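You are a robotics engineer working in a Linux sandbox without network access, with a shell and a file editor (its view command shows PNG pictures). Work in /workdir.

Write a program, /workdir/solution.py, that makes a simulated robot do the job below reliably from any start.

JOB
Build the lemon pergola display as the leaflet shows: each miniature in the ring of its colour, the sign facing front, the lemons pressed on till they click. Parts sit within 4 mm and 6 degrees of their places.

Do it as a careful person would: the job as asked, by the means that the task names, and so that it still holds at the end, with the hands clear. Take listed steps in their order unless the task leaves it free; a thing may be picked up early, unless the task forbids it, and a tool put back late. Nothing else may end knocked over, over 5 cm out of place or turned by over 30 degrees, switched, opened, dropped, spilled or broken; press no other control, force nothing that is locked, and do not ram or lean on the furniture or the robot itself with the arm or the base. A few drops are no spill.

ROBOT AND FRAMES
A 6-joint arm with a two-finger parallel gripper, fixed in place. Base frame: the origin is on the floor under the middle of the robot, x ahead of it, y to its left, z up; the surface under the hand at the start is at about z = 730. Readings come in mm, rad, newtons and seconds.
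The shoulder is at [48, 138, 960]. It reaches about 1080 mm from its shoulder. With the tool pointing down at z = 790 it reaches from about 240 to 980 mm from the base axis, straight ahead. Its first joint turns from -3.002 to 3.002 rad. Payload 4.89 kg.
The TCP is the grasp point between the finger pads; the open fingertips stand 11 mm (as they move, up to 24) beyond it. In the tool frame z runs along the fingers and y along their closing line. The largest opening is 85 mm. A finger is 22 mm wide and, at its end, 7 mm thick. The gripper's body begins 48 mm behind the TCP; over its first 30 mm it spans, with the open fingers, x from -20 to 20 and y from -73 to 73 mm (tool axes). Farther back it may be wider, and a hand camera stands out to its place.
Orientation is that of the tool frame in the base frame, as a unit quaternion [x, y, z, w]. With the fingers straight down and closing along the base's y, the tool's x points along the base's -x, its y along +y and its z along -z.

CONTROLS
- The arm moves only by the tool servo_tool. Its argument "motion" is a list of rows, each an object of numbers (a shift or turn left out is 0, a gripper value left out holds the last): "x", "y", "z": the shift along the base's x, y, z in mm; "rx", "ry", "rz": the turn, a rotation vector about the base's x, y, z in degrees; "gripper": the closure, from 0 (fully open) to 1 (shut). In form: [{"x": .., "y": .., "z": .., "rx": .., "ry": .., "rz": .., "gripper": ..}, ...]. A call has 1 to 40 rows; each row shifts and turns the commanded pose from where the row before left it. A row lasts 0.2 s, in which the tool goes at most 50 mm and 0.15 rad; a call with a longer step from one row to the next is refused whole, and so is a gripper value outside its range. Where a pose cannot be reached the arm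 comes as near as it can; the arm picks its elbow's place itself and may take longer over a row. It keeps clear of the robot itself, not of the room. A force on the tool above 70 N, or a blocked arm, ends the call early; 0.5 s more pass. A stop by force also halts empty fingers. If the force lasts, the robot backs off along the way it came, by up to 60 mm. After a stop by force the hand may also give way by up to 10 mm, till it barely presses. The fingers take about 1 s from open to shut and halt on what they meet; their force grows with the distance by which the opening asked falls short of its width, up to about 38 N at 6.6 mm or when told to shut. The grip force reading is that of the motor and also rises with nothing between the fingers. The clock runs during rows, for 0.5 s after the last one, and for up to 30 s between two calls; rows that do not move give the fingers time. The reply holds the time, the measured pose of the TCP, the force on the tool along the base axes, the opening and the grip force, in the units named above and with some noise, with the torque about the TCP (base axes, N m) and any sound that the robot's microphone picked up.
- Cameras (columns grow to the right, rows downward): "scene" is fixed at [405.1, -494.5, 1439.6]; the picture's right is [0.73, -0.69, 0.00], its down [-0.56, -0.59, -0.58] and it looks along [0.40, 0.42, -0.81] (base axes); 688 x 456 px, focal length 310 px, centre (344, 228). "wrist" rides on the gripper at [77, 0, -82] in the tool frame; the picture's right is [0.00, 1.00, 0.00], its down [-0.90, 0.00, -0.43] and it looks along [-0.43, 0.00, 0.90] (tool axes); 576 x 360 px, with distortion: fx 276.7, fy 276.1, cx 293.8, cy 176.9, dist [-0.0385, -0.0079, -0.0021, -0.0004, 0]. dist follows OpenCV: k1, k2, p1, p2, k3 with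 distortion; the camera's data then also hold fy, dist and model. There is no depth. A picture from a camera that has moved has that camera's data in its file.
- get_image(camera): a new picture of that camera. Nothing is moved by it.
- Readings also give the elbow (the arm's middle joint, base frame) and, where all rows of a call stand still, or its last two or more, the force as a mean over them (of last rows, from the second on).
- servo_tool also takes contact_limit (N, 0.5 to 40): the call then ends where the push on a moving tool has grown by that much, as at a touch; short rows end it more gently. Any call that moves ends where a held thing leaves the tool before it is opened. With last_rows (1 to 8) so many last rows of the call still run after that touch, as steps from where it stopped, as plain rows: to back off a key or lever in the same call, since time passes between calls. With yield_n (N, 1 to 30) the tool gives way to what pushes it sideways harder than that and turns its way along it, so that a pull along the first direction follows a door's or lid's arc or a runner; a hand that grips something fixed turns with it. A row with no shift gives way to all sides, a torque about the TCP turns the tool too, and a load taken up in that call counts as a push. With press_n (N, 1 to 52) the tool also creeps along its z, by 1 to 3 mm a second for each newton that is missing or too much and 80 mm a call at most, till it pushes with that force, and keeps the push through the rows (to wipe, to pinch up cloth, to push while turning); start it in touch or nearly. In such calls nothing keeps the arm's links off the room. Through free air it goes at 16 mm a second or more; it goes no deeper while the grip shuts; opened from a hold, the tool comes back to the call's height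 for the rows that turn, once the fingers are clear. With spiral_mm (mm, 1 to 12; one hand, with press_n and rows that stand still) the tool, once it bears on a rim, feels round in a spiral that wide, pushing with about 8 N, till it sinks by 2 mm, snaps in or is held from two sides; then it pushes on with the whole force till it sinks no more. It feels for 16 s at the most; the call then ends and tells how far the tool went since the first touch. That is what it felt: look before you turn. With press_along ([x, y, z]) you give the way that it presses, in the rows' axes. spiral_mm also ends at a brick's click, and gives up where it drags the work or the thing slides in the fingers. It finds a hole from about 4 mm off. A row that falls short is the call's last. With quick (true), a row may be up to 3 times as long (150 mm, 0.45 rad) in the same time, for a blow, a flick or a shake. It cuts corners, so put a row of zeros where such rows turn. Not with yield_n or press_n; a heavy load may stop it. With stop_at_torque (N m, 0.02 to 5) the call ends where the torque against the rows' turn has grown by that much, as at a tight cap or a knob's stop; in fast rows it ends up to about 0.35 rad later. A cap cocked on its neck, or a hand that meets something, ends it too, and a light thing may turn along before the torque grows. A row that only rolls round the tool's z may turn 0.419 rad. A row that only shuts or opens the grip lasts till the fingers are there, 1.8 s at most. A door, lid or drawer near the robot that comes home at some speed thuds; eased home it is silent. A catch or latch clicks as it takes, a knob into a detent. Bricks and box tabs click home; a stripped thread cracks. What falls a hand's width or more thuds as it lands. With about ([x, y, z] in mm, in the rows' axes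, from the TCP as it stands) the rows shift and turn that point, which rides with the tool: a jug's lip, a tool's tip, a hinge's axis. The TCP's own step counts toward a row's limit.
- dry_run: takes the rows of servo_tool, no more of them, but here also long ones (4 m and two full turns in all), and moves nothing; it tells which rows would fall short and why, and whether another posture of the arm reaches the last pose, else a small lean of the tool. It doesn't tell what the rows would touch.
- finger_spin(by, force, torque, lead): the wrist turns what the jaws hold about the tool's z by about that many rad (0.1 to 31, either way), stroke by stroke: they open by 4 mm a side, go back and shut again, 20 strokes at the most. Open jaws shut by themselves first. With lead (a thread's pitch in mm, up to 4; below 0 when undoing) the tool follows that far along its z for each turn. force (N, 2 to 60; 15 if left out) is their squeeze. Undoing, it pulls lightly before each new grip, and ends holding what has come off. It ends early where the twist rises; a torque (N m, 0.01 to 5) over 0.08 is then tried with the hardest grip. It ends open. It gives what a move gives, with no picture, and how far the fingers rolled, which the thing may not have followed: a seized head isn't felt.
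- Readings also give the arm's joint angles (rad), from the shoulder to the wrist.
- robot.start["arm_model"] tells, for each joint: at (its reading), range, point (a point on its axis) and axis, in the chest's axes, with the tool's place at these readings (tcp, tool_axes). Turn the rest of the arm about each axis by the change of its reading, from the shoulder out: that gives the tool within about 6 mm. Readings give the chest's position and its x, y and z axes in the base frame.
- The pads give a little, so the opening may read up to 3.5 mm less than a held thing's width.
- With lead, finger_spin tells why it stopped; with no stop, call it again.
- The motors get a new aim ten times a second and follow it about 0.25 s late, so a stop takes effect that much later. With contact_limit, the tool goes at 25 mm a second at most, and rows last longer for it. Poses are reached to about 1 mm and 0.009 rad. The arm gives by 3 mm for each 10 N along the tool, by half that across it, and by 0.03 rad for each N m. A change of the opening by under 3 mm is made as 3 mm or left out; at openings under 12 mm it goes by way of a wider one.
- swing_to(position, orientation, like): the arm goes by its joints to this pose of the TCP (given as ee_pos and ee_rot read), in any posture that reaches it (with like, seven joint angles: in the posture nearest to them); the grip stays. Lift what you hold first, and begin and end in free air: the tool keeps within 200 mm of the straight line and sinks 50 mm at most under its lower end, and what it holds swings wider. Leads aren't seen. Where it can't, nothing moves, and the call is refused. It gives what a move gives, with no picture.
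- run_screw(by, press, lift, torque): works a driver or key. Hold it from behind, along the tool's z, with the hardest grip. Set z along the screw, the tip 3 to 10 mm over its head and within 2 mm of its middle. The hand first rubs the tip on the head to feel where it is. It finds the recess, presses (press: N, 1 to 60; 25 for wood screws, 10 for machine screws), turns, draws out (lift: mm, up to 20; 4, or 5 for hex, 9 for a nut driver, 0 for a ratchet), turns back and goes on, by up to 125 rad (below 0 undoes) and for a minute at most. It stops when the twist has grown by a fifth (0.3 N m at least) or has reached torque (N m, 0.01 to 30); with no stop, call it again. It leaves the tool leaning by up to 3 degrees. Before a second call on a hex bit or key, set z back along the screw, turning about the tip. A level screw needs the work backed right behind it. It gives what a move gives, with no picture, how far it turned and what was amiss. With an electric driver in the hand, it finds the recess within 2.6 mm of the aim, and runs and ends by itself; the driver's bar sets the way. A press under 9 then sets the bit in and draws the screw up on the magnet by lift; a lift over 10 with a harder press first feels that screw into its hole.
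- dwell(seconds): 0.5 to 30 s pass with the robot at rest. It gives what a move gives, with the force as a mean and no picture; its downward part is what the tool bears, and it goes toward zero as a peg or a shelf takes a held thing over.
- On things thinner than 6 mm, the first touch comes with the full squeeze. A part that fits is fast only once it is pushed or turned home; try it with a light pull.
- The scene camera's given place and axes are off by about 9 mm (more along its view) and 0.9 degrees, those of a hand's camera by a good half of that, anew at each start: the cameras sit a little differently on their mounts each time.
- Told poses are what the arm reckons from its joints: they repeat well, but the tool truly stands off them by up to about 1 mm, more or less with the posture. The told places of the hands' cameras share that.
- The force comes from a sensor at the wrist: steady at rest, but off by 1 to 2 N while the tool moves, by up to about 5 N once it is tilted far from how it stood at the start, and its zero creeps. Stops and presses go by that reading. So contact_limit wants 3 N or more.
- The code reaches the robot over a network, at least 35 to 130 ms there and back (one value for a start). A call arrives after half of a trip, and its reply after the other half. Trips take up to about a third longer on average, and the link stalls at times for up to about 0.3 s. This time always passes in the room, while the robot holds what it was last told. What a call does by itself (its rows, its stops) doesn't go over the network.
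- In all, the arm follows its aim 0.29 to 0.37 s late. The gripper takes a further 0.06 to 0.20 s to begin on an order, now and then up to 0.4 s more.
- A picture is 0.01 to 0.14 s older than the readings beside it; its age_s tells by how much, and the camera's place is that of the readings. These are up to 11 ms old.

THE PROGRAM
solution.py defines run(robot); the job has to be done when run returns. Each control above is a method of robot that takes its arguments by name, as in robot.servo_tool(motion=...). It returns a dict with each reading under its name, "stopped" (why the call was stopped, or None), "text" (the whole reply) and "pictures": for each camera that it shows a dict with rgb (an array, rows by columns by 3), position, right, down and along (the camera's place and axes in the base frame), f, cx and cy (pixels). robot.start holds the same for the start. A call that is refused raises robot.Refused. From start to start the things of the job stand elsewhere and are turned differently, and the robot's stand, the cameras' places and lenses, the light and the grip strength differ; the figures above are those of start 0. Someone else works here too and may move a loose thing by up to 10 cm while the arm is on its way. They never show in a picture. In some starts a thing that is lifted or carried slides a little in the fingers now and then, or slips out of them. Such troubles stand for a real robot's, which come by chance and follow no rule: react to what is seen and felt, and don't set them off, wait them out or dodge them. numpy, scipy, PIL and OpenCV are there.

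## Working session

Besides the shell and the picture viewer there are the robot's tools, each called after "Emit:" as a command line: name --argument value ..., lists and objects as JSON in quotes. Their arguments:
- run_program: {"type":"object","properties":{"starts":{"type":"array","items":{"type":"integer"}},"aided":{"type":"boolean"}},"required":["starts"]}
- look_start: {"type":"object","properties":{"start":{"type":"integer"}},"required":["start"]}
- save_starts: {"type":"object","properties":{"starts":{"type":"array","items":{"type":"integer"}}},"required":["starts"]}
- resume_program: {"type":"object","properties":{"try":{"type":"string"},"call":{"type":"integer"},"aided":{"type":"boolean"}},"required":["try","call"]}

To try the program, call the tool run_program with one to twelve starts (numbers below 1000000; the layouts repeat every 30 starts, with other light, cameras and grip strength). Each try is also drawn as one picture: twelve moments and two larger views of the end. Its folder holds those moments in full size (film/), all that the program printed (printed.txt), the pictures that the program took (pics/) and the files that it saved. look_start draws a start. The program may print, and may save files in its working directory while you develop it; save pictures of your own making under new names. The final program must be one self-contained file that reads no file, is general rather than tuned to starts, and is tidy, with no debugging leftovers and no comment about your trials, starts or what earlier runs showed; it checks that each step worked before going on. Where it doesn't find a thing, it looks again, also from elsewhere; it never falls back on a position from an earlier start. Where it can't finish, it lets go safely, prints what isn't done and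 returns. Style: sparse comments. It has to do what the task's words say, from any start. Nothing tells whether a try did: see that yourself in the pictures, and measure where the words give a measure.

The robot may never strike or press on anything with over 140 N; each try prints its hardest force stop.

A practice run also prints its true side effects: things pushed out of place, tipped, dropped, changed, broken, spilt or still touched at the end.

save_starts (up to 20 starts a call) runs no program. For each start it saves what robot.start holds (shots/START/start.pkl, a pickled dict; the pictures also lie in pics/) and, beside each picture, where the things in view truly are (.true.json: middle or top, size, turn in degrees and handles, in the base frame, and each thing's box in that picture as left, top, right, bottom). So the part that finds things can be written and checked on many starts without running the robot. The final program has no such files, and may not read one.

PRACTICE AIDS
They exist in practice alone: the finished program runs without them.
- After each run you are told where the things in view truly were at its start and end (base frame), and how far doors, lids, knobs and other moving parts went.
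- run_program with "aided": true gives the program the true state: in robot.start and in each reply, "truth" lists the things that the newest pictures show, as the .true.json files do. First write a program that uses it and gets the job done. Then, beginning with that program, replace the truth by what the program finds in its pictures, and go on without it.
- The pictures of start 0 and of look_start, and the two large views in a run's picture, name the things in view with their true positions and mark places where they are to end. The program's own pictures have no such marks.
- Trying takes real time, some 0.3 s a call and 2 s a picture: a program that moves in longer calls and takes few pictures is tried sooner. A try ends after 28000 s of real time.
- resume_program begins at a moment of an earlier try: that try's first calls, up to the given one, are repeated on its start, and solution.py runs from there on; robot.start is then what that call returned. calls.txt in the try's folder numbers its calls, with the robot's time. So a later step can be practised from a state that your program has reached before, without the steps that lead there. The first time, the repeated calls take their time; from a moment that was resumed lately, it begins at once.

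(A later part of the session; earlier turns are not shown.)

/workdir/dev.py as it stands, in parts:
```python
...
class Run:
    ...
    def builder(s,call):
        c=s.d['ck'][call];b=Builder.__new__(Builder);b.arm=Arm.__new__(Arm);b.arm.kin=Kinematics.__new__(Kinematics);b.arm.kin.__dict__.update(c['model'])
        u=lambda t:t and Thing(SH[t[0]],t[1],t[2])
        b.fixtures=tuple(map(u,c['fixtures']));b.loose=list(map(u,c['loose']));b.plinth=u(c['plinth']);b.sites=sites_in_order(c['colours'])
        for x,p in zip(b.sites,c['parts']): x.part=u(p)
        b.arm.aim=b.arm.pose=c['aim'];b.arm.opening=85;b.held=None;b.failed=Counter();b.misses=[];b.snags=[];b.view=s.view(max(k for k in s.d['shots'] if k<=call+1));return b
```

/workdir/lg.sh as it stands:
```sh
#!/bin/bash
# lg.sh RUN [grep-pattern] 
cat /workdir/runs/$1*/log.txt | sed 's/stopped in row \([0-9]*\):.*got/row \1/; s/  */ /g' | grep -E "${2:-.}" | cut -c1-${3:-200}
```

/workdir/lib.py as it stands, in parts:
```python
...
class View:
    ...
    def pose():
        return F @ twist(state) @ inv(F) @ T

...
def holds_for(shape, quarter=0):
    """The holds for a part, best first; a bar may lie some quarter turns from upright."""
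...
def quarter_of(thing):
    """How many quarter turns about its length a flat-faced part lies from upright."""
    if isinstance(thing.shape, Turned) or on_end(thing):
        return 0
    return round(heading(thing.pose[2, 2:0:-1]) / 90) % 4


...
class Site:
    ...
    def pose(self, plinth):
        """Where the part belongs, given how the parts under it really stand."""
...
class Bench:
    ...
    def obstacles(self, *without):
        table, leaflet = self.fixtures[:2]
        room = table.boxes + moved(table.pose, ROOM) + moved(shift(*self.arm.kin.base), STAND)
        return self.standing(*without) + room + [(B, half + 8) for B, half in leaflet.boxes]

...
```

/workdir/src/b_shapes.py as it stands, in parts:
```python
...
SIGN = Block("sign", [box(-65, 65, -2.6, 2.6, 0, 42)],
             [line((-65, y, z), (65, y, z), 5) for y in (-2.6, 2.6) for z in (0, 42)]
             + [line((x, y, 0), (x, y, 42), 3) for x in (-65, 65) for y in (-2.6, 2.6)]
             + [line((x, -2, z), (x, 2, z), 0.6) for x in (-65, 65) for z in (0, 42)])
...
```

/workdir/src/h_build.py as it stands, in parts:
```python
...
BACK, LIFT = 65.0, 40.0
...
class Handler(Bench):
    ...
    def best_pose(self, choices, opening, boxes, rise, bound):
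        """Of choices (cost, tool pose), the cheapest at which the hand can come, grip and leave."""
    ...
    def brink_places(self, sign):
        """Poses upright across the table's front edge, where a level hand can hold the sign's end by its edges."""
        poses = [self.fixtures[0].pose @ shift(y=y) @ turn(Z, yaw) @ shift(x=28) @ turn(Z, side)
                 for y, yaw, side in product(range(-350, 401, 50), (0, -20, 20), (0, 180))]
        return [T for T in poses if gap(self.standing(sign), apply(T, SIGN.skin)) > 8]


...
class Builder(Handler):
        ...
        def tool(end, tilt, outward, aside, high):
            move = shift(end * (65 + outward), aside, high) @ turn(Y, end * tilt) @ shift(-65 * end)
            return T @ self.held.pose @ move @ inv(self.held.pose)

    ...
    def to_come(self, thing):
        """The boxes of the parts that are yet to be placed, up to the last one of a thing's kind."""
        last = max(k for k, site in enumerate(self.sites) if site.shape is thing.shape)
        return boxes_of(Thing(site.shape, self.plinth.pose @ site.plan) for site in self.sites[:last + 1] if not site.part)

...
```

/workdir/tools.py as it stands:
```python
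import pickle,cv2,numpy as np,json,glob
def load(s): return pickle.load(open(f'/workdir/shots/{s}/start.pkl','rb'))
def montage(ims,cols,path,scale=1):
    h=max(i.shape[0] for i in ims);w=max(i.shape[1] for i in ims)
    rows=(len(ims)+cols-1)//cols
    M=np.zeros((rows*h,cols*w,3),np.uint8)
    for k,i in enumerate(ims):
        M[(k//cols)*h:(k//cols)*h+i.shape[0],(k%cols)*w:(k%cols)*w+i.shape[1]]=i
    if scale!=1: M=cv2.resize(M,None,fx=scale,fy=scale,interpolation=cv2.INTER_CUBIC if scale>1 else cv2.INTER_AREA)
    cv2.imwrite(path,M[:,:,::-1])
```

```bash
cd /workdir && cat dev.py && cat src/z_dev.py && cat exp3.py exp6.py && cat mk.py && ./lg.sh 061_start24 . 150 | grep -v "creep\|in hand 0\|track\|hover" | sed -n '/sign/,$p' | head -30
```

```text
import glob,pickle,json,time
from tools import montage,load
LIB=''.join(open(f).read() for f in sorted(glob.glob('/workdir/src/[a-y]_*.py')))
open('/workdir/lib.py','w').write(LIB)
from lib import *
np.set_printoptions(suppress=True,precision=2,linewidth=200)
def oldviews(run,mount):
    out=[]
    for s in pickle.load(open(f'/workdir/runs/{run}/shots.pkl','rb')):
        if 'wrist' not in s['pictures']: continue
        r=s['state'];T=placed(twist(np.r_[0,0,0,Rotation.from_quat(r['ee_rot']).as_rotvec()]),r['ee_pos'])
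        out.append(View(s['pictures']['wrist'],T,r['gripper_width'],mount,220.))
    return out
def draw(view,items=(),k=2,mask=False,blockers=(),gamma=1):
    im=cv2.resize((255*(view.rgb/255.)**gamma).astype(np.uint8),None,fx=k,fy=k,interpolation=cv2.INTER_CUBIC)
    if mask:
        m=cv2.resize(view.free,None,fx=k,fy=k)>.5
        im[m!=ndimage.binary_erosion(m,border_value=1)]=(255,0,255)
    cols=[(0,255,0),(255,0,255),(0,255,255),(255,0,0),(0,0,255),(255,255,0)]
    for i,(sh,T) in enumerate(items):
        P,_=outline_in(view,sh,T,blockers)
        for u in view.project(apply(T,P)): cv2.circle(im,tuple(int(round(c*16)) for c in (u+.5)*k-.5),12 if k<3 else 18,cols[i%6],-1,cv2.LINE_AA,4)
    return im
def crop(view,items,pt,size=100,k=4,**kw):
    im=draw(view,items,k,**kw);u=((view.project(np.array(pt,float))+.5)*k).astype(int);s=size*k//2
    im=np.pad(im,((s+400,s+400),(s+400,s+400),(0,0)));u=np.clip(u,-400,[576*k+400,360*k+400])+400
    return im[u[1]:u[1]+2*s,u[0]:u[0]+2*s]
def survey(s,run='006'):
    S=pickle.load(open(f'/workdir/runs/{run}_start{s}/shots.pkl','rb'))
    M,P=pickle.load(open(f'/workdir/runs/{run}_start{s}/cal.pkl','rb'))
    vs=oldviews(f'{run}_start{s}',M)
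    w=np.median(sample(vs[1].rgb,vs[1].project(apply(P,np.array([[[x,y,0] for x in range(-80,81,10) for y in (-35,45,60)]]))))[0],0)
    for v in vs: v.adjust(M,w)
    truth={}
    for x in S:
        for t in x.get('truth',[]): truth[(t['name'],tuple(t['centre']))]=t
    return vs,P,list(truth.values())
def rect(v,T,w,h,res,step=10,gamma=.8):
    x,y=np.meshgrid(np.arange(-w,w,res),np.arange(h,-h,-res))
    im=sample(v.rgb,v.project(apply(T,np.stack([x,y,0*x],-1))),cv2.INTER_CUBIC);im=(255*(im/255.)**gamma).astype(np.uint8);o=im.copy()
    for x in np.arange(-(w//step)*step,w,step): cv2.line(o,(int(round((x+w)/res)),0),(int(round((x+w)/res)),im.shape[0]),(255,0,255) if x%(5*step)==0 else (0,255,255),1)
    for y in np.arange(-(h//step)*step,h,step): cv2.line(o,(0,int(round((h-y)/res))),(im.shape[1],int(round((h-y)/res))),(255,0,255) if y%(5*step)==0 else (0,255,255),1)
    return cv2.addWeighted(im,.7,o,.3,0)
SH={s.name:s for s in (PLINTH,BEAM,RAFTER,SIGN,BOTTLE,POST,LEMON,TABLE,LEAFLET,RACK_TRAY,RAIL_TRAY,DISPLAY)}
def things(s): return [Thing(SH[n],T,c) for n,T,c in pickle.load(open(f'/workdir/tmp/F{s}.pkl','rb'))]
import lib as _lib
def _note(*a,**k): pass
_lib.note=_note
class Run:
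    def __init__(s,name):
        s.dir=(glob.glob(f'/workdir/runs/{name}*')or[name])[0];s.d=pickle.load(open(s.dir+'/dump.pkl','rb'));s.log=s.d['log'];s.cache={}
    def view(s,c):
        if c not in s.cache:
            p,T,w=s.d['shots'][c];f=sorted(glob.glob(f'{s.dir}/pics/*_wrist.png'),key=lambda f:int(f.split('/')[-1].split('_')[0]))
            ks=sorted(s.d['shots']);im=cv2.imread(f[len(f)-len(ks)+ks.index(c)]) if f else np.full((360,576,3),128,np.uint8)
            s.cache[c]=View(dict(p,rgb=np.ascontiguousarray(im[...,::-1])),T,w,s.d['mount'],s.d['white']);s.cache[c].call=c
        return s.cache[c]
    def entries(s,key,name=None,lo=0,hi=1e9):
        for text,ths,calls in s.log:
            if key in text and lo<=int(text.split()[0])<=hi and (name is None or ths[0][0]==name): yield text,[Thing(SH[n],T,c) for n,T,c in ths],[s.view(c) for c in calls]
    def builder(s,call):
        c=s.d['ck'][call];b=Builder.__new__(Builder);b.arm=Arm.__new__(Arm);b.arm.kin=Kinematics.__new__(Kinematics);b.arm.kin.__dict__.update(c['model'])
        u=lambda t:t and Thing(SH[t[0]],t[1],t[2])
        b.fixtures=tuple(map(u,c['fixtures']));b.loose=list(map(u,c['loose']));b.plinth=u(c['plinth']);b.sites=sites_in_order(c['colours'])
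        for x,p in zip(b.sites,c['parts']): x.part=u(p)
        b.arm.aim=b.arm.pose=c['aim'];b.arm.opening=85;b.held=None;b.failed=Counter();b.misses=[];b.snags=[];b.view=s.view(max(k for k in s.d['shots'] if k<=call+1));return b


# ------- dev harness
import pickle, time, traceback, os
LOG = []
class Proxy:
    def __init__(self, robot, calls=0):
        self.r, self.start, self.Refused, self.calls = robot, robot.start, robot.Refused, calls
    def __getattr__(self, name):
        f = getattr(self.r, name)
        def call(**k):
            out = f(**k); self.calls += 1
            if 't' in out: NOW[0] = out['t']
            for l in out['text'].split('\n'):
                if any(w in l for w in ('sound', 'heard', 'click', 'thud')) and name != 'get_image': note('SOUND', l)
            return out
        return call
NOW = [0.0]; ROBOT = [None]
def fmt(x):
    if isinstance(x, (float, np.floating)): return f'{x:.2f}'
    if isinstance(x, (np.ndarray, list, tuple)): return '[' + ' '.join(f'{v:.1f}' if isinstance(v, (float, np.floating)) and not isinstance(x, tuple) else fmt(v) for v in x) + ']'
    return str(x)
def note(*a, things=(), views=()):
    text = f'{ROBOT[0].calls:4d} {NOW[0]:6.1f} ' + ' '.join(fmt(x) for x in a)
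    open('log.txt', 'a').write(text + '\n')
    if views: LOG.append((text, [(t.shape.name, t.pose.copy(), t.colour) for t in things], [v.call for v in views]))
SHOTS = {}
def _look(self):
    picture = self.robot.get_image(camera="wrist")["pictures"]["wrist"]
    v = View(picture, self.pose, self.opening, self.mount, self.white); v.call = self.robot.calls
    SHOTS[v.call] = ({k: x for k, x in picture.items() if k != 'rgb'}, self.pose.copy(), self.opening)
    return v
Arm.look = _look
Arm.error = lambda self: ((self.pose - self.aim)[:3, 3], 1000 * rotvec(self.pose @ inv(self.aim)))
SH = {s.name: s for s in (PLINTH, BEAM, RAFTER, SIGN, BOTTLE, POST, LEMON, TABLE, LEAFLET, RACK_TRAY, RAIL_TRAY, DISPLAY)}
def pack(t): return t and (t.shape.name, t.pose.copy(), t.colour)
def unpack(t): return t and Thing(SH[t[0]], t[1], t[2])
CK = {}
def checkpoint(b):
    CK[ROBOT[0].calls] = dict(fixtures=[pack(t) for t in b.fixtures], loose=[pack(t) for t in b.loose], plinth=pack(b.plinth), parts=[pack(s.part) for s in b.sites],
        colours=[s.colour for s in b.sites[:5]], mount=b.arm.mount, white=b.arm.white, aim=b.arm.aim.copy(), model=b.arm.kin.__dict__.copy(), last=(b.arm.pose.copy(), b.arm.opening))
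    note('--- checkpoint', sum(bool(s.part) for s in b.sites), 'cpu', time.process_time()); dump(b)
def dump(b):
    pickle.dump(dict(log=LOG, shots=SHOTS, ck=CK, mount=b.arm.mount, white=b.arm.white), open('dump.pkl', 'wb'))
def restore(b, c):
    b.fixtures = tuple(map(unpack, c['fixtures'])); b.loose = list(map(unpack, c['loose'])); b.plinth = unpack(c['plinth'])
    b.sites = sites_in_order(c['colours'])
    for s, p in zip(b.sites, c['parts']): s.part = unpack(p); s.clicked = bool(p) and s.shape is LEMON
    b.arm.mount, b.arm.white = c['mount'], c['white']
_run = run
def run(robot):
    ROBOT[0] = robot = Proxy(robot)
    builders = []
    init, settle = Builder.__init__, Builder.settle_in
    def _init(self, r):
        if RESUME:
            c = pickle.load(open(f'/workdir/runs/{RESUME[0]}/dump.pkl', 'rb'))['ck'][RESUME[1]]
            Kinematics.__init__ = lambda k, s: k.__dict__.update(c['model'])
            if 'ee_pos' not in r.start:
                r.start = dict(r.start, ee_pos=c['last'][0][:3, 3], ee_rot=Rotation.from_matrix(c['last'][0][:3, :3]).as_quat(), gripper_width=c['last'][1])
            def _settle(self):
                restore(self, c); robot.calls = RESUME[2]; self.arm.note(robot.dwell(seconds=0.5)); self.arm.resync(); self.look()
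            Builder.settle_in = _settle
        init(self, r); builders.append(self)
    Builder.__init__ = _init
    try:
        _run(robot)
    except Exception:
        note('CRASH', traceback.format_exc()[-700:]); print(traceback.format_exc()[-200:])
    finally:
        Builder.__init__, Builder.settle_in = init, settle
        if builders: dump(builders[0])
    print('calls', robot.calls, 'cpu', round(time.process_time()))

_adv=Builder.advance
class Done(Exception): pass
def _advance(self, site):
    if sum(bool(s.part) for s in self.sites) >= UPTO: raise Done()
    _adv(self, site)
Builder.advance=_advance
_bld=Builder.build
def _build2(self):
    try: _bld(self)
    except Done: pass
Builder.build=_build2

MAX_TROUBLES=22
RNG=[None];FUSE=[None];DROPS=Counter()
_pick,_send=Builder.pick,Arm.send
def _pick2(self,thing,hold,T,views):
    if RNG[0] is None or RNG[0][0] is not self: RNG[0]=(self,np.random.default_rng(int(abs(self.plinth.pose[0,3]))));DROPS.clear()
    rng=RNG[0][1];FUSE[0]=None
    p=(1 if DROPS[SIGN]<1 and not quarter_of(thing) else 0) if thing.shape is SIGN else P_DROP
    if rng.random()<p: FUSE[0]=[self,int(rng.integers(5,22))]
    _pick(self,thing,hold,T,views)
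def _send2(self,poses,opening=None,**options):
    f=FUSE[0]
    if f and f[0].held is not None:
        if len(poses)<=f[1]: f[1]-=len(poses)
        else:
            FUSE[0]=None;rows,last=[],self.aim;DROPS[f[0].held.shape]+=1
            for T in poses[:f[1]+1]:
                step=np.r_[T[:3,3]-last[:3,3],np.degrees(rotvec(T@inv(last)))];rows.append(dict(zip(("x","y","z","rx","ry","rz"),step.tolist())));last=T
            rows[max(0,len(rows)-2)]['gripper']=float(1-(self.opening+8)/85)
            self.note(self.robot.servo_tool(motion=rows+[{'x':0}]*3));self.aim=last;self.reply['stopped']='DROP'
            note('DROP',f[0].held,f[0].in_hand().middle);f[0].held=None
            return False
    return _send(self,poses,opening,**options)
Builder.pick,Arm.send=_pick2,_send2
"""mk.py [final | RUN CALL]"""
import sys,glob,re
lib=''.join(open(f).read() for f in sorted(glob.glob('/workdir/src/[a-y]_*.py')))
if sys.argv[1:]==['final']:
    out=''.join(l for l in lib.splitlines(True) if '# DEV' not in l)
else:
    res=(sys.argv[1],int(sys.argv[2]),int(sys.argv[-1])) if len(sys.argv)>2 else None
    out=lib+open('/workdir/src/z_dev.py').read()+f'RESUME = {res!r}\n'
compile(out,'solution.py','exec');open('/workdir/solution.py','w').write(out);print(len(out.splitlines()),'lines')
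 198 352.8 inspect sign [669.8 -579.2 757.1] [0.8 -1.7 -1.8] tilt 4.79 merit 0.89
 198 352.8 plan 4.89 tilts 4.79 0.00 open 19 [0.0 -0.0 59.3]
 203 366.4 shut 5.50 [0.1 1.6 0.1] [0.3 -0.1 0.6]
 205 372.7 SOUND heard: thud
 205 372.7 DROP sign [674.3 -461.6 965.0]
 205 372.7 TROUBLE the arm was stopped on its way (DROP)
 229 395.6 surveyed 15 15 [0.1 0.2 0.2]
 229 395.6 --- checkpoint 5 cpu 147.77
 233 433.5 inspect sign [668.4 -483.8 747.4] [-0.6 -0.0 0.6] tilt 89.58 merit 0.72
 233 433.5 stage sign 20.23 tilts 0.61 90.00 open 49 [52.0 20.2 21.0] to [468.8 -3.4 750.7]
 236 449.6 centred -1.00
 238 455.6 shut 42.00 [0.0 -1.2 0.1] [0.0 0.4 1.3]
 250 481.7 set down 0.21
 252 485.8 --- checkpoint 5 cpu 157.51
 256 496.5 inspect sign [523.7 -2.3 750.4] [-1.3 0.0 -0.7] tilt 178.97 merit 0.96
 256 496.5 stage sign 12.15 tilts 88.98 0.00 open 56 [-52.0 20.2 21.0] to [650.4 238.2 760.2]
 261 516.3 shut 42.00 [-2.4 -2.1 4.7] [0.1 0.3 0.3]
 272 537.2 set down 1.16
 274 541.0 --- checkpoint 5 cpu 164.42
 278 546.9 inspect sign [702.0 234.0 739.3] [0.5 -0.4 -2.0] tilt 89.80 merit 0.72
 278 546.9 stage sign 0.07 tilts 0.20 0.00 open 56 [-0.0 20.2 21.0] to [603.0 377.4 752.5]
 283 563.8 shut 42.00 [-0.3 -1.2 0.2] [0.7 -0.0 0.8]
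 291 578.1 set down -1.21
 293 582.2 --- checkpoint 5 cpu 173.69
 297 588.1 inspect sign [603.0 378.0 731.8] [-0.1 0.2 0.7] tilt 90.26 merit 0.79
 297 588.1 stage sign 0.15 tilts 0.37 0.00 open 56 [-0.0 20.2 21.0] to [702.3 234.0 760.2]
 302 603.1 shut 42.00 [1.1 -0.1 1.7] [0.2 0.1 1.1]
 309 615.2 set down -0.01
 311 618.9 --- checkpoint 5 cpu 179.60
 315 626.7 inspect sign [702.5 233.7 739.7] [0.3 -0.2 -0.2] tilt 89.85 merit 0.70
```

```bash
cd /workdir && cat src/e_arm.py src/b_shapes.py
```

```text
# ---------------------------------------------------------------- the arm

class Kinematics:
    """The six joints of the arm, in the posture that it starts in: elbow up, wrist not flipped."""

    def __init__(self, start):
        model = start["arm_model"]
        real = [0, 1, 3, 4, 5, 6]
        points = np.array(model["point"])[real] + start["chest position"]
        axes = np.array(model["axis"])[real]
        self.limits = np.array(model["range"])[real]
        self.base = points[0]
        self.upper, self.fore = (norm(np.cross(points[k + 1] - points[k], axes[1])) for k in (1, 2))
        self.aside = (points[4] - points[0]) @ axes[1]
        self.wrist = (points[4] - points[5]) @ axes[4]
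        self.hand = (np.array(model["tcp"]) + start["chest position"] - points[4]) @ axes[5]

    def solve(self, T):
        """The joint angles for a tool pose, or None."""
        x, z = T[:3, 0], T[:3, 2]
        centre = T[:3, 3] - self.hand * z - self.base
        if norm(centre[:2]) < self.aside + 60:
            return None
        pan = np.arctan2(centre[1], centre[0]) - np.arcsin(self.aside / norm(centre[:2]))
        out, left = np.array([np.cos(pan), np.sin(pan), 0]), np.array([-np.sin(pan), np.cos(pan), 0])
        back = unit(np.cross(left, z))
        joint = centre + self.wrist * back
        r, h = joint @ out, joint[2]
        cosine = (r * r + h * h - self.upper ** 2 - self.fore ** 2) / (2 * self.upper * self.fore)
        if abs(cosine) > 1:
            return None
        elbow = np.arccos(cosine)
        lift = np.arctan2(r, h) - np.arctan2(self.fore * np.sin(elbow), self.upper + self.fore * cosine)
        nod = lift + elbow + np.pi / 2 - (np.arctan2(-back @ out, -back[2]) + np.pi / 2) % (2 * np.pi) + np.pi / 2
        q = np.array([pan, lift, elbow, nod, np.arccos(np.clip(left @ z, -1, 1)),
                      np.arctan2(np.cross(back, x) @ z, back @ x)])
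        spare = np.minimum(q - self.limits[:, 0], self.limits[:, 1] - q)
        # Bent further, the wrist would meet the forearm.
        bend = np.interp(abs(q[3] - 2.3), (1.2, 2.2), (2.5, 2.2))
        return q if (spare > [0.1, 0.1, 0.2, 0.1, 0.05, 0.06]).all() and 0.22 < q[4] < bend else None

    def chain(self, q):
        """The elbow, the three joints of the wrist and the tool's pose."""
        out, left = np.array([np.cos(q[0]), np.sin(q[0]), 0]), np.array([-np.sin(q[0]), np.cos(q[0]), 0])

        def along(a):
            return np.sin(a) * out + np.cos(a) * Z

        elbow = self.base + self.upper * along(q[1])
        first = elbow + self.fore * along(q[1] + q[2])
        back = -along(q[1] + q[2] - q[3] + np.pi / 2)
        second = first + self.aside * left
        third = second - self.wrist * back
        z = np.cos(q[4]) * left + np.sin(q[4]) * np.cross(back, left)
        x = np.cos(q[5]) * back + np.sin(q[5]) * np.cross(z, back)
        T = shift(*third + self.hand * z)
        T[:3, :3] = np.c_[x, np.cross(z, x), z]
        return elbow, first, second, third, T

    def spheres(self, q):
        """Centres and radii of spheres that cover the forearm and the wrist."""
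        elbow, first, second, third, T = self.chain(q)
        z = T[:3, 2]
        links = [(elbow, first, 50, 9), (first - 0.16 * (second - first), second, 52, 5),
                 (second - 0.2 * (third - second), third, 48, 4), (third - 25 * z, third + 80 * z, 45, 4)]
        return (np.vstack([np.linspace(a, b, n) for a, b, _, n in links]),
                np.concatenate([np.full(n, r) for _, _, r, n in links]))


class Arm:
    """Moves the tool and keeps the last readings and the commanded pose."""

    def __init__(self, robot):
        self.robot = robot
        self.kin = Kinematics(robot.start)
        self.mount, self.white = np.eye(4), 220.0
        self.clicks = 0
        self.note(robot.start)
        self.aim = self.pose.copy()

    def note(self, reply):
        self.reply = reply
        self.pose = placed(twist(np.r_[0, 0, 0, Rotation.from_quat(reply["ee_rot"]).as_rotvec()]), reply["ee_pos"])
        self.opening = reply["gripper_width"]
        heard = " ".join(row for row in reply["text"].splitlines() if row.startswith("heard"))
        self.clicks += "snap" in heard or "click" in heard

    def path(self, start, goal, step=45.0):
        """Poses along the straight line to the goal, turning the way that the joints allow."""
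        a, b = self.kin.solve(start), self.kin.solve(goal)
        way = goal[:3, 3] - start[:3, 3]
        spin = rotvec(goal @ inv(start))
        by_joints = a is not None and b is not None and (norm(spin) > 0.6 or abs(b[5] - a[5]) > 2)
        n = int(norm(way) / step + 0.999) or 1
        while True:
            poses = []
            for t in np.arange(1, n) / n:
                R = self.kin.chain(a + t * (b - a))[4] if by_joints else twist(np.r_[0, 0, 0, t * spin]) @ start
                poses.append(placed(R, start[:3, 3] + t * way))
            poses.append(goal)
            widest = max(norm(rotvec(q @ inv(p))) for p, q in zip([start] + poses, poses))
            if widest < 0.145 or n > 150:
                return poses
            n = max(n + 1, int(n * widest / 0.145))

    def send(self, poses, opening=None, **options):
        """Runs through the poses; tells whether the tool got to the last one unstopped."""
        for k in range(0, len(poses), 40):
            rows, last = [], self.aim
            for T in poses[k:k + 40]:
                step = np.r_[T[:3, 3] - last[:3, 3], np.degrees(rotvec(T @ inv(last)))]
                rows.append(dict(zip(("x", "y", "z", "rx", "ry", "rz"), step.tolist())))
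                last = T
            if opening is not None:
                rows[0]["gripper"] = float(np.clip(1 - opening / 85, 0, 1))
            try:
                self.note(self.robot.servo_tool(motion=rows, **options))
            except self.robot.Refused as refusal:
                raise Trouble(f"a move was refused ({refusal})") from refusal
            if self.reply["stopped"] or (norm(self.pose[:3, 3] - last[:3, 3]) > 12 and norm(self.reply["force"]) < 9):
                way = [self.aim] + poses[k:k + 40]
                way = [placed(b, p) for a, b in zip(way, way[1:]) for p in np.linspace(a[:3, 3], b[:3, 3], 30)]
                on_line = min(way, key=lambda T: norm((T - self.pose)[:3, 3]))
                self.aim = on_line if "row's line" in self.reply["text"] else self.pose.copy()
                if 'as much as was asked' not in str(self.reply['stopped']): note('STOP', self.reply["stopped"], self.reply["force"], (self.pose - last)[:3, 3], [l for l in self.reply['text'].split('\n')[9:] if not l.startswith(('chest', 'joints allow', 'elbow'))])  # DEV
                return False
            self.aim = last
        return True

    def go(self, goal, step=45.0, opening=None, **options):
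        return self.send(self.path(self.aim, goal, step), opening, **options)

    def resync(self):
        """Counts further moves from where the tool really is."""
        self.aim = self.pose.copy()

    def creep(self, goal, point, tolerance=0.35):
        """Shifts the tool until a point that rides with it stands where it would at the goal."""
        for _ in range(4):
            miss = apply(goal, point) - apply(self.pose, point)
            note('   creep', miss, 1000 * rotvec(self.pose @ inv(goal)))  # DEV
            if norm(miss[:2]) < tolerance and abs(miss[2]) < 1.2:
                return
            self.go(shift(*miss * (0.8 if norm(miss) < 2 else 1)) @ self.aim, 2.0, contact_limit=5)

    def push(self, force, depth):
        """Goes down until the push has grown by so much."""
        return self.go(shift(z=-depth) @ self.aim, 1.5 if force < 10 else 2.5, contact_limit=force)

    def ease(self):
        """Takes a lasting downward push off the tool."""
        if self.reply["force"][2] > 7:
            self.go(shift(z=self.pose[2, 3] - self.aim[2, 3]) @ self.aim, 3)

    def grip(self, opening):
        self.note(self.robot.servo_tool(motion=[{"gripper": float(np.clip(1 - opening / 85, 0, 1))}]))

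    def look(self):
        picture = self.robot.get_image(camera="wrist")["pictures"]["wrist"]
        return View(picture, self.pose, self.opening, self.mount, self.white)


def camera_pose(target, distance, yaw, lean):
    """The tool pose whose camera looks at the target from that far, leaning from the vertical towards yaw."""
    R = downward(yaw, lean - 25.5)
    sight = apply(turn(Z, yaw) @ turn(Y, -lean), -Z)
    return placed(R, np.asarray(target) - distance * sight - apply(R, CAMERA_AT))


# ---------------------------------------------------------------- the kit

class Shape:
    """What all shapes have; the parts of the kit get the rest from describe."""

    def __init__(self, name, boxes, points):
        self.name, self.boxes, self.skin = name, boxes, points
        self.size, self.middle = np.ptp(points, axis=0), (points.min(0) + points.max(0)) / 2

    def describe(self, tint, core, likely, wobble, flips=(), marks=()):
        """tint: its colour, which the points of core show; likely: the least merit of a true find;
        wobble: the doubt in a rough guess at its turn; flips: turns that leave it looking much the same;
        marks: what tells those apart, as (weight, colour, points, their outward directions)."""
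        self.tint, self.core, self.likely, self.wobble, self.flips, self.marks = tint, core, likely, wobble, flips, marks


class Block(Shape):
    """A shape with flat faces: boxes for its body, and its edges as points with tangents."""

    def __init__(self, name, boxes, edges):
        super().__init__(name, boxes, skin(boxes, max(7, boxes[0][1].max() / 20)))
        self.points, self.tangents = joined(edges)

    def outline(self, eye):
        seen = ~hidden(self.boxes, self.points, eye, -0.05)
        return self.points[seen], self.tangents[seen]


class Turned(Shape):
    """A shape that is round about its z: its profile as (z, radius), the stretches of it
    that have a clear outline, the spacing of points on that, and its rims."""

    def __init__(self, name, profile, flanks, pitch, rims, boxes):
        self.flanks, self.pitch = np.concatenate([np.arange(a, b, pitch / 12) for a, b in flanks]), pitch
        self.z, self.r = np.array(profile, float).T
        self.rims = joined([circle(0, 0, z, r, n) for z, r, n in rims])
        levels = np.linspace(0, self.z[-1], int(self.z[-1] / 6) + 2)
        super().__init__(name, boxes, np.vstack([circle(0, 0, z, self.radius(z), 12)[0] for z in levels]))

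    def radius(self, z):
        return np.interp(z, self.z, self.r, left=0, right=0)

    def band(self, levels):
        """Points around the shape at these levels, and their outward directions."""
        points = np.vstack([circle(0, 0, z, self.radius(z), 20)[0] for z in levels])
        slope = self.radius(points[:, 2] + 0.5) - self.radius(points[:, 2] - 0.5)
        return points, unit(np.c_[unit(points[:, :2]), -slope])

    def outline(self, eye):
        z = self.flanks
        r, slope = self.radius(z), self.radius(z + 0.5) - self.radius(z - 0.5)
        cosine = (r - slope * (z - eye[2])) / max(norm(eye[:2]), 0.1)
        z, r, slope, cosine = (v[np.abs(cosine) < 1] for v in (z, r, slope, cosine))
        spaced = np.diff(np.floor((z + np.abs(np.diff(r * cosine, prepend=0)).cumsum()) / self.pitch), prepend=-1) > 0
        z, r, slope, cosine = (np.tile(v[spaced], 2) for v in (z, r, slope, cosine))
        a = np.arctan2(eye[1], eye[0]) + np.arccos(cosine) * np.repeat([1, -1], len(z) // 2)
        flank = np.c_[r * np.cos(a), r * np.sin(a), z]
        along = unit(np.cross(np.c_[np.cos(a), np.sin(a), -slope], eye - flank))
        points, tangents = joined([(flank, along), self.rims])
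        ray = points[:, None] + np.geomspace(1, 90, 20)[:, None] * unit(eye - points)[:, None]
        seen = (np.hypot(ray[..., 0], ray[..., 1]) > self.radius(ray[..., 2]) - 0.15).all(1)
        return points[seen], tangents[seen]


def curve(profile):
    z, r = np.array(profile, float).T
    fine = np.linspace(z[0], z[-1], 90)
    return np.c_[fine, PchipInterpolator(z, r)(fine)]


def notched_bar(name, length, width, height, notches, gap, depth, side, extra=()):
    """A bar along x with notches in its top (side 1) or its bottom (side -1)."""
    x, y, top = length / 2, width / 2, side * height / 2
    floor = top - side * depth
    cuts = [-x] + [n + s * gap / 2 for n in notches for s in (-1, 1)] + [x]
    boxes = [box(-x, x, -y, y, -top, floor)]
    edges = loop([(-x, -y, -top), (x, -y, -top), (x, y, -top), (-x, y, -top)]) + list(extra)
    for a, b in zip(cuts[::2], cuts[1::2]):
        boxes.append(box(a, b, -y, y, -top, top))
        edges += loop([(a, -y, top), (b, -y, top), (b, y, top), (a, y, top)], 4)
    edges += [line((e, -y, z), (e, y, z), 2) for e in (-x, x) for z in (-top, top)]
    for s in (-y, y):
        edges += [line((e, s, -top), (e, s, top), 4) for e in (-x, x)]
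        for a, b in zip(cuts[1:-1:2], cuts[2::2]):
            edges += [line((a, s, top), (a, s, floor)), line((a, s, floor), (b, s, floor)),
                      line((b, s, floor), (b, s, top))]
    return Block(name, boxes, edges)


TABLE_Z, PLINTH_HEIGHT, TRAY_HEIGHT = 730.0, 28.0, 8.0
RINGS = [(x, 5.0) for x in (-86, -43, 0, 43, 86)]
HOLES = [(x, y) for y in (-55.0, 55.0) for x in (-110.0, 110.0)]
NOTCHES = (-72.0, -24.0, 24.0, 72.0)
SLOT_Y = -60.0

# The plinth's frame lies in the middle of its top; its front is towards -y.
PLINTH = Block("plinth", [box(-130, 130, -80, 80, -PLINTH_HEIGHT, 0)],
               loop([(-130.1, -80.1, 0), (130.1, -80.1, 0), (130.1, 80.1, 0), (-130.1, 80.1, 0)], 9)
               + loop([(-65.7, -63, 0), (65.7, -63, 0), (65.7, -57, 0), (-65.7, -57, 0)], 7)
               + [circle(x, y, 0, 20.6, 24) for x, y in RINGS] + [circle(x, y, 0, 7.15, 16) for x, y in HOLES])
DISPLAY = Block("display", [box(-135, 135, -85, 85, 0, 195)], lid(-135, 135, -85, 85, 195, 30))
BEAM = notched_bar("beam", 269.6, 15.6, 15.6, NOTCHES, 11.0, 6.0, 1,
                   [circle(x, 0, z, 4.1, 10) for x in (-110, 110) for z in (-7.8, 7.8)])
RAFTER = notched_bar("rafter", 169.6, 9.85, 15.6, (-55, 55), 17.0, 6.0, -1)
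# The sign stands on its frame's origin; its face is towards -y.
SIGN = Block("sign", [box(-65, 65, -2.6, 2.6, 0, 42)],
             [line((-65, y, z), (65, y, z), 5) for y in (-2.6, 2.6) for z in (0, 42)]
             + [line((x, y, 0), (x, y, 42), 3) for x in (-65, 65) for y in (-2.6, 2.6)]
             + [line((x, -2, z), (x, 2, z), 0.6) for x in (-65, 65) for z in (0, 42)])
BOTTLE = Turned("miniature",
                [(0, 14.9), (15.9, 14.9), (16, 15.2), (49, 15.2), (49.1, 14.9), (60, 14.5), (68, 13), (76, 9.7),
                 (81, 7.6), (88.4, 7.5), (88.5, 8.85), (102, 8.85)],
                [(18, 48), (90, 101)], 2.5,
                [(0.5, 14.7, 28), (16, 15.2, 28), (22.5, 15.2, 28), (42.5, 15.2, 28), (49, 15.2, 28), (88.5, 8.85, 20), (102, 8.85, 24)],
                [box(-14, 14, -14, 14, 0, 74), box(-8.8, 8.8, -8.8, 8.8, 74, 102)])
POST = Turned("post", [(0, 6.75), (156.8, 6.75), (156.9, 3.7), (184, 3.7), (186, 2.2)],
              [(3, 154), (159, 183)], 4.0,
              [(0, 6.75, 20), (156.8, 6.75, 24), (186, 2.2, 8)],
              [box(-6.7, 6.7, -6.7, 6.7, 0, 156), box(-3.7, 3.7, -3.7, 3.7, 156, 186)])
# A lemon's frame lies in the mouth of its socket.
LEMON = Turned("lemon",
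               curve([(0, 7.7), (3, 10), (8, 12.5), (14, 14.3), (20, 14.9), (26, 14), (32, 11.2), (37, 7.3), (40, 3.5),
                      (41, 2.7), (43.3, 2.2), (44.2, 0.8)]),
               [(1, 43)], 2.0, [(0, 7.7, 24), (3, 10, 28), (0, 4, 12)],
               [box(-13.5, 13.5, -13.5, 13.5, 5, 33), box(-7, 7, -7, 7, 0, 42)])

BOTTLE.describe(None, circle(0, 0, 93, 6, 8)[0], 0.33, (0.004, 0.004, 0))
POST.describe("brown", line((0, 0, 30), (0, 0, 150))[0], 0.45, (0.06, 0.06, 0), [shift(z=-29.2) @ turn(Y, 180)],
              [(0.15, "pine", line((0, 0, 161), (0, 0, 184), 3)[0])])
LEMON.describe("yellow", np.vstack([circle(0, 0, z, r, 8)[0] for z, r in ((12, 10), (20, 12), (28, 10), (35, 5))]),
               0.34, (0.08, 0.08, 0), [turn(Y, 180)],
               [(0.2, "green", *LEMON.band([2.2])), (-0.9, "green", *LEMON.band([34, 37, 39]))])
SIGN_BACK = "clay", np.vstack([line((-55, 2.6, z), (55, 2.6, z))[0] for z in (14, 28)]), Y
PRINTED_LEMONS = "yellow", np.array([(x, -2.6, z) for x in (-48, 54) for z in (21, 23.5, 26)]), -Y
PRINTED_LEAVES = "green", np.array([(x + dx, -2.6, z) for x in (-48, 54) for dx, z in ((-8, 32), (-9.5, 23), (4, 30))]), -Y
SIGN.describe("clay", line((-50, 0, 42), (50, 0, 42))[0], 0.3, (0.03, 0.02, 0.02), [turn(Z, 180)],
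              [(0.1, *SIGN_BACK), (0.1, "pale", line((-50, -2.6, 28), (50, -2.6, 28))[0], -Y), (0.2, *PRINTED_LEAVES)])
BEAM.describe("brown", line(-130 * X, 130 * X)[0], 0.35, (0.15, 0.05, 0.04), [turn(X, a) for a in (90, 180, 270)])
RAFTER.describe("oak", line(-80 * X, 80 * X)[0], 0.42, (0.1, 0.07, 0.05), [turn(X, 180)])


def tray(name, width, depth, fittings):
    """A board on the table, with fittings given as (x0, x1, y0, y1, top)."""
    solids = [(-width / 2, width / 2, -depth / 2, depth / 2, TRAY_HEIGHT)] + fittings
    return Block(name, [box(*s[:4], 0, s[4]) for s in solids], [edge for s in solids for edge in lid(*s, 14)])


PEGS = [(x, -91.0) for x in (-102, -34, 34, 102)]
IN_HOLDER = [shift(105, -55, TRAY_HEIGHT + 5) @ turn(Z, -90) @ turn(X, lean) @ shift(z=-5) for lean in (0, -5, 5)]
RACK_TRAY = tray("tray with the rack", 280, 280, [(-124, 124, 84, 116, 28)]
                 + [(x - 3, x + 3, y - 3, y + 3, 17) for x, y in PEGS])
RAIL_TRAY = tray("tray with the rails", 290, 310,
                 [(-135, 55, y - 4, y + 4, 16) for y in (-25.5, -86)] + [(x - 4, x + 4, 72, 150, 16) for x in (-48, 48)]
                 + [(92, 101.8, -128, 18, 20), (108.2, 118, -128, 18, 20)])
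# The table's frame lies in the middle of its front edge. Walls stand to its right and behind it,
# a door stands out from the right wall, and another table adjoins it on the left.
TABLE = Block("table", [box(0, 780, -600, 600, -60, 0)], lid(0, 780, -600, 600, 0, 30))
ROOM = [box(-1200, 900, -800, -595, -800, 1400), box(740, 900, -800, 1400, -800, 1400),
        box(-1200, -98, -800, -480, -800, 1400), box(0, 780, 600, 1400, -60, 60)]
# The robot's stand and foot, counted from its shoulder.
STAND = [box(-400, 130, -200, 200, -960, -162), box(-80, 80, -80, 80, -162, 0)]
SLANT = shift(z=5) @ turn(X, -30)
LEAFLET = Block("leaflet", moved(SLANT, [box(-210, 210, 0, 10, 0, 305)]) + [box(-210, 210, 10, 170, 0, 10)],
                [line(*apply(SLANT, ends), 12) for ends in ([(-210, 0, 0), (210, 0, 0)], [(-210, 0, 0), (-210, 0, 200)],
                                                            [(210, 0, 0), (210, 0, 200)])])


# ---------------------------------------------------------------- the hand

CAMERA_AT = np.array([77.0, 0.0, -82.0])


def fingertip(opening):
    """How far the fingertips stand beyond the TCP."""
    return np.sqrt(56.8 ** 2 - (opening / 2 - 5.4) ** 2) - 32.0


@lru_cache(maxsize=None)
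def hand_boxes(opening):
    """The fingers' pads and links, then the body and its camera, in the tool frame."""
    def link(a, b, half_x, half_y):
        a, b = np.r_[0, a], np.r_[0, b]
        return shift(*(a + b) / 2) @ swing(Z, b - a), np.array([half_x, half_y, norm(b - a) / 2 + 2])

    y, tip = opening / 2, fingertip(opening)
    bend = np.arcsin(37.1 / 56.8) - np.arcsin((y - 5.4) / 56.8) - 0.13
    knuckle = (30.6 + 31.8 * np.cos(bend), -83.4 + 31.8 * np.sin(bend))
    outer, inner = (y + 25.2, tip - 51.4), (y + 7.3, tip - 44.9)
    finger = [box(-11, 11, y, y + 7, tip - 38, tip), box(-8, 8, y + 5, y + 13, tip - 45, tip - 17),
              link((y + 12, tip - 38), outer, 13.5, 7), link(outer, knuckle, 13.5, 7),
              link(inner, (12.7, -76.9), 19.5, 6.5), link(knuckle, (30.6, -83.4), 12, 7)]
    body = [box(-20, 20, -25, 25, -78, -48), box(-36, 36, -38, 38, -190, -72), box(-58, -30, -18, 18, -145, -100),
            box(30, 85, -8, 8, -130, -100),
            (shift(*CAMERA_AT) @ turn(Y, -25.5) @ shift(z=-17), np.array([18.0, 18.0, 18.0]))]
    return finger + moved(turn(Z, 180), finger) + body


@lru_cache(maxsize=None)
def hand_skin(opening):
    """Points on the pads (thicker above their tips), the links and the body, each cloud with the room that it needs."""
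    boxes = hand_boxes(opening)
    pad = skin(boxes[:1], 6)
    pad[:, 1] += 6 * ((pad[:, 1] > opening / 2 + 6) & (pad[:, 2] < fingertip(opening) - 4))
    return [(np.vstack([pad, pad * [1, -1, 1]]), 0), (skin(boxes[1:6] + boxes[7:12], 11), 1.5), (skin(boxes[12:], 16), 6)]
```

```bash
cd /workdir && cat > t80.py <<'E'
from dev import *
import sys
r=Run(sys.argv[1]);b=r.builder(int(sys.argv[2]))
s=[t for t in b.loose if t.shape is SIGN][0];site=b.sites[5]
print(s.pose,quarter_of(s),b.fixtures[0].pose[:3,3],b.arm.kin.base,b.plinth.pose[:3,3])
G=b.brink_places(s);print(len(G))
boxes=b.obstacles(s);later=b.to_come(s)
for hold in holds_for(SIGN,quarter_of(s)):
    if abs(hold.tool[0,3])<44: continue
    c,T=b.best_pose([(0,T@hold.tool) for T in G],hold.opening,boxes+later,LIFT,60)
    if T is not None: print(round(hold.cost,1),hold.opening,hold.tool[:3,3],hold.tool[:3,2],round(c,1),T[:3,3],T[:3,2],T[:3,0])
E
python3 t80.py 061_start24 293 | head -30; python3 t80.py 061_start12 268 | head -30
```

```text
[[  0.87   0.     0.5  592.52]
 [  0.5    0.    -0.87 395.99]
 [ -0.     1.    -0.   731.1 ]
 [  0.     0.     0.     1.  ]] 1 [ 498.33 -142.64  729.71] [ 59.9  -0.2 959.8] [ 687.25 -156.46  757.62]
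18
2.6 56 [52.   20.22 21.  ] [-0. -1. -0.] 9.6 [468.76  -3.45 750.71] [0.34 0.94 0.  ] [-0.94  0.34 -0.  ]
3.2 56 [50.85 22.29 21.  ] [-0.26 -0.97 -0.  ] 9.2 [ 469.31 -255.79  750.71] [0.57 0.82 0.  ] [-0.82  0.57 -0.  ]
3.6 56 [57.85 22.29 21.  ] [-0.26 -0.97 -0.  ] 9.2 [ 462.73 -253.4   750.71] [0.57 0.82 0.  ] [-0.82  0.57 -0.  ]
4.2 56 [56.31 22.69 21.  ] [-0.5  -0.87 -0.  ] 9.2 [ 464.05 -254.3   750.71] [0.77 0.64 0.  ] [ 0.64 -0.77  0.  ]
4.2 56 [56.31 22.69 21.  ] [-0.5  -0.87 -0.  ] 9.2 [469.97 -65.34 750.71] [0.5  0.87 0.  ] [-0.87  0.5  -0.  ]
4.6 56 [63.31 22.69 21.  ] [-0.5  -0.87 -0.  ] 9.2 [ 457.47 -251.91  750.71] [0.77 0.64 0.  ] [ 0.64 -0.77  0.  ]
4.6 56 [63.31 22.69 21.  ] [-0.5  -0.87 -0.  ] 9.2 [462.97 -65.35 750.71] [0.5  0.87 0.  ] [-0.87  0.5  -0.  ]
5.2 56 [60.99 21.37 21.  ] [-0.71 -0.71 -0.  ] 9.2 [465.28 -64.03 750.71] [0.71 0.71 0.  ] [ 0.71 -0.71  0.  ]
5.2 56 [60.99 21.37 21.  ] [-0.71 -0.71 -0.  ] 9.2 [ 465.45 -314.03  750.71] [0.71 0.71 0.  ] [-0.71  0.71 -0.  ]
5.6 56 [67.99 21.37 21.  ] [-0.71 -0.71 -0.  ] 9.2 [458.28 -64.03 750.71] [0.71 0.71 0.  ] [ 0.71 -0.71  0.  ]
5.6 56 [67.99 21.37 21.  ] [-0.71 -0.71 -0.  ] 9.2 [468.01 -76.42 750.71] [0.42 0.91 0.  ] [-0.91  0.42 -0.  ]
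5.6 49 [52.   20.22 21.  ] [-0. -1. -0.] 9.6 [468.76  -3.45 750.71] [0.34 0.94 0.  ] [-0.94  0.34 -0.  ]
6.2 49 [50.85 22.29 21.  ] [-0.26 -0.97 -0.  ] 9.3 [ 469.31 -255.79  750.71] [0.57 0.82 0.  ] [-0.82  0.57 -0.  ]
6.6 49 [57.85 22.29 21.  ] [-0.26 -0.97 -0.  ] 9.2 [ 462.73 -253.4   750.71] [0.57 0.82 0.  ] [-0.82  0.57 -0.  ]
7.2 49 [56.31 22.69 21.  ] [-0.5  -0.87 -0.  ] 9.2 [ 464.05 -254.3   750.71] [0.77 0.64 0.  ] [ 0.64 -0.77  0.  ]
7.2 49 [56.31 22.69 21.  ] [-0.5  -0.87 -0.  ] 9.2 [469.97 -65.34 750.71] [0.5  0.87 0.  ] [-0.87  0.5  -0.  ]
7.6 49 [63.31 22.69 21.  ] [-0.5  -0.87 -0.  ] 9.2 [ 457.47 -251.91  750.71] [0.77 0.64 0.  ] [ 0.64 -0.77  0.  ]
7.6 49 [63.31 22.69 21.  ] [-0.5  -0.87 -0.  ] 9.2 [462.97 -65.35 750.71] [0.5  0.87 0.  ] [-0.87  0.5  -0.  ]
8.2 49 [60.99 21.37 21.  ] [-0.71 -0.71 -0.  ] 9.2 [465.28 -64.03 750.71] [0.71 0.71 0.  ] [ 0.71 -0.71  0.  ]
8.2 49 [60.99 21.37 21.  ] [-0.71 -0.71 -0.  ] 9.2 [ 465.45 -314.03  750.71] [0.71 0.71 0.  ] [-0.71  0.71 -0.  ]
8.6 49 [67.99 21.37 21.  ] [-0.71 -0.71 -0.  ] 9.2 [458.28 -64.03 750.71] [0.71 0.71 0.  ] [ 0.71 -0.71  0.  ]
8.6 49 [67.99 21.37 21.  ] [-0.71 -0.71 -0.  ] 9.2 [468.01 -76.42 750.71] [0.42 0.91 0.  ] [-0.91  0.42 -0.  ]
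[[ -1.    -0.     0.05 607.12]
 [  0.05   0.     1.    79.85]
 [ -0.     1.     0.   738.95]
 [  0.     0.     0.     1.  ]] 1 [ 398.89 -148.15  729.61] [ 60.1   0.1 959.9] [ 541.8  -154.25  757.44]
2
```

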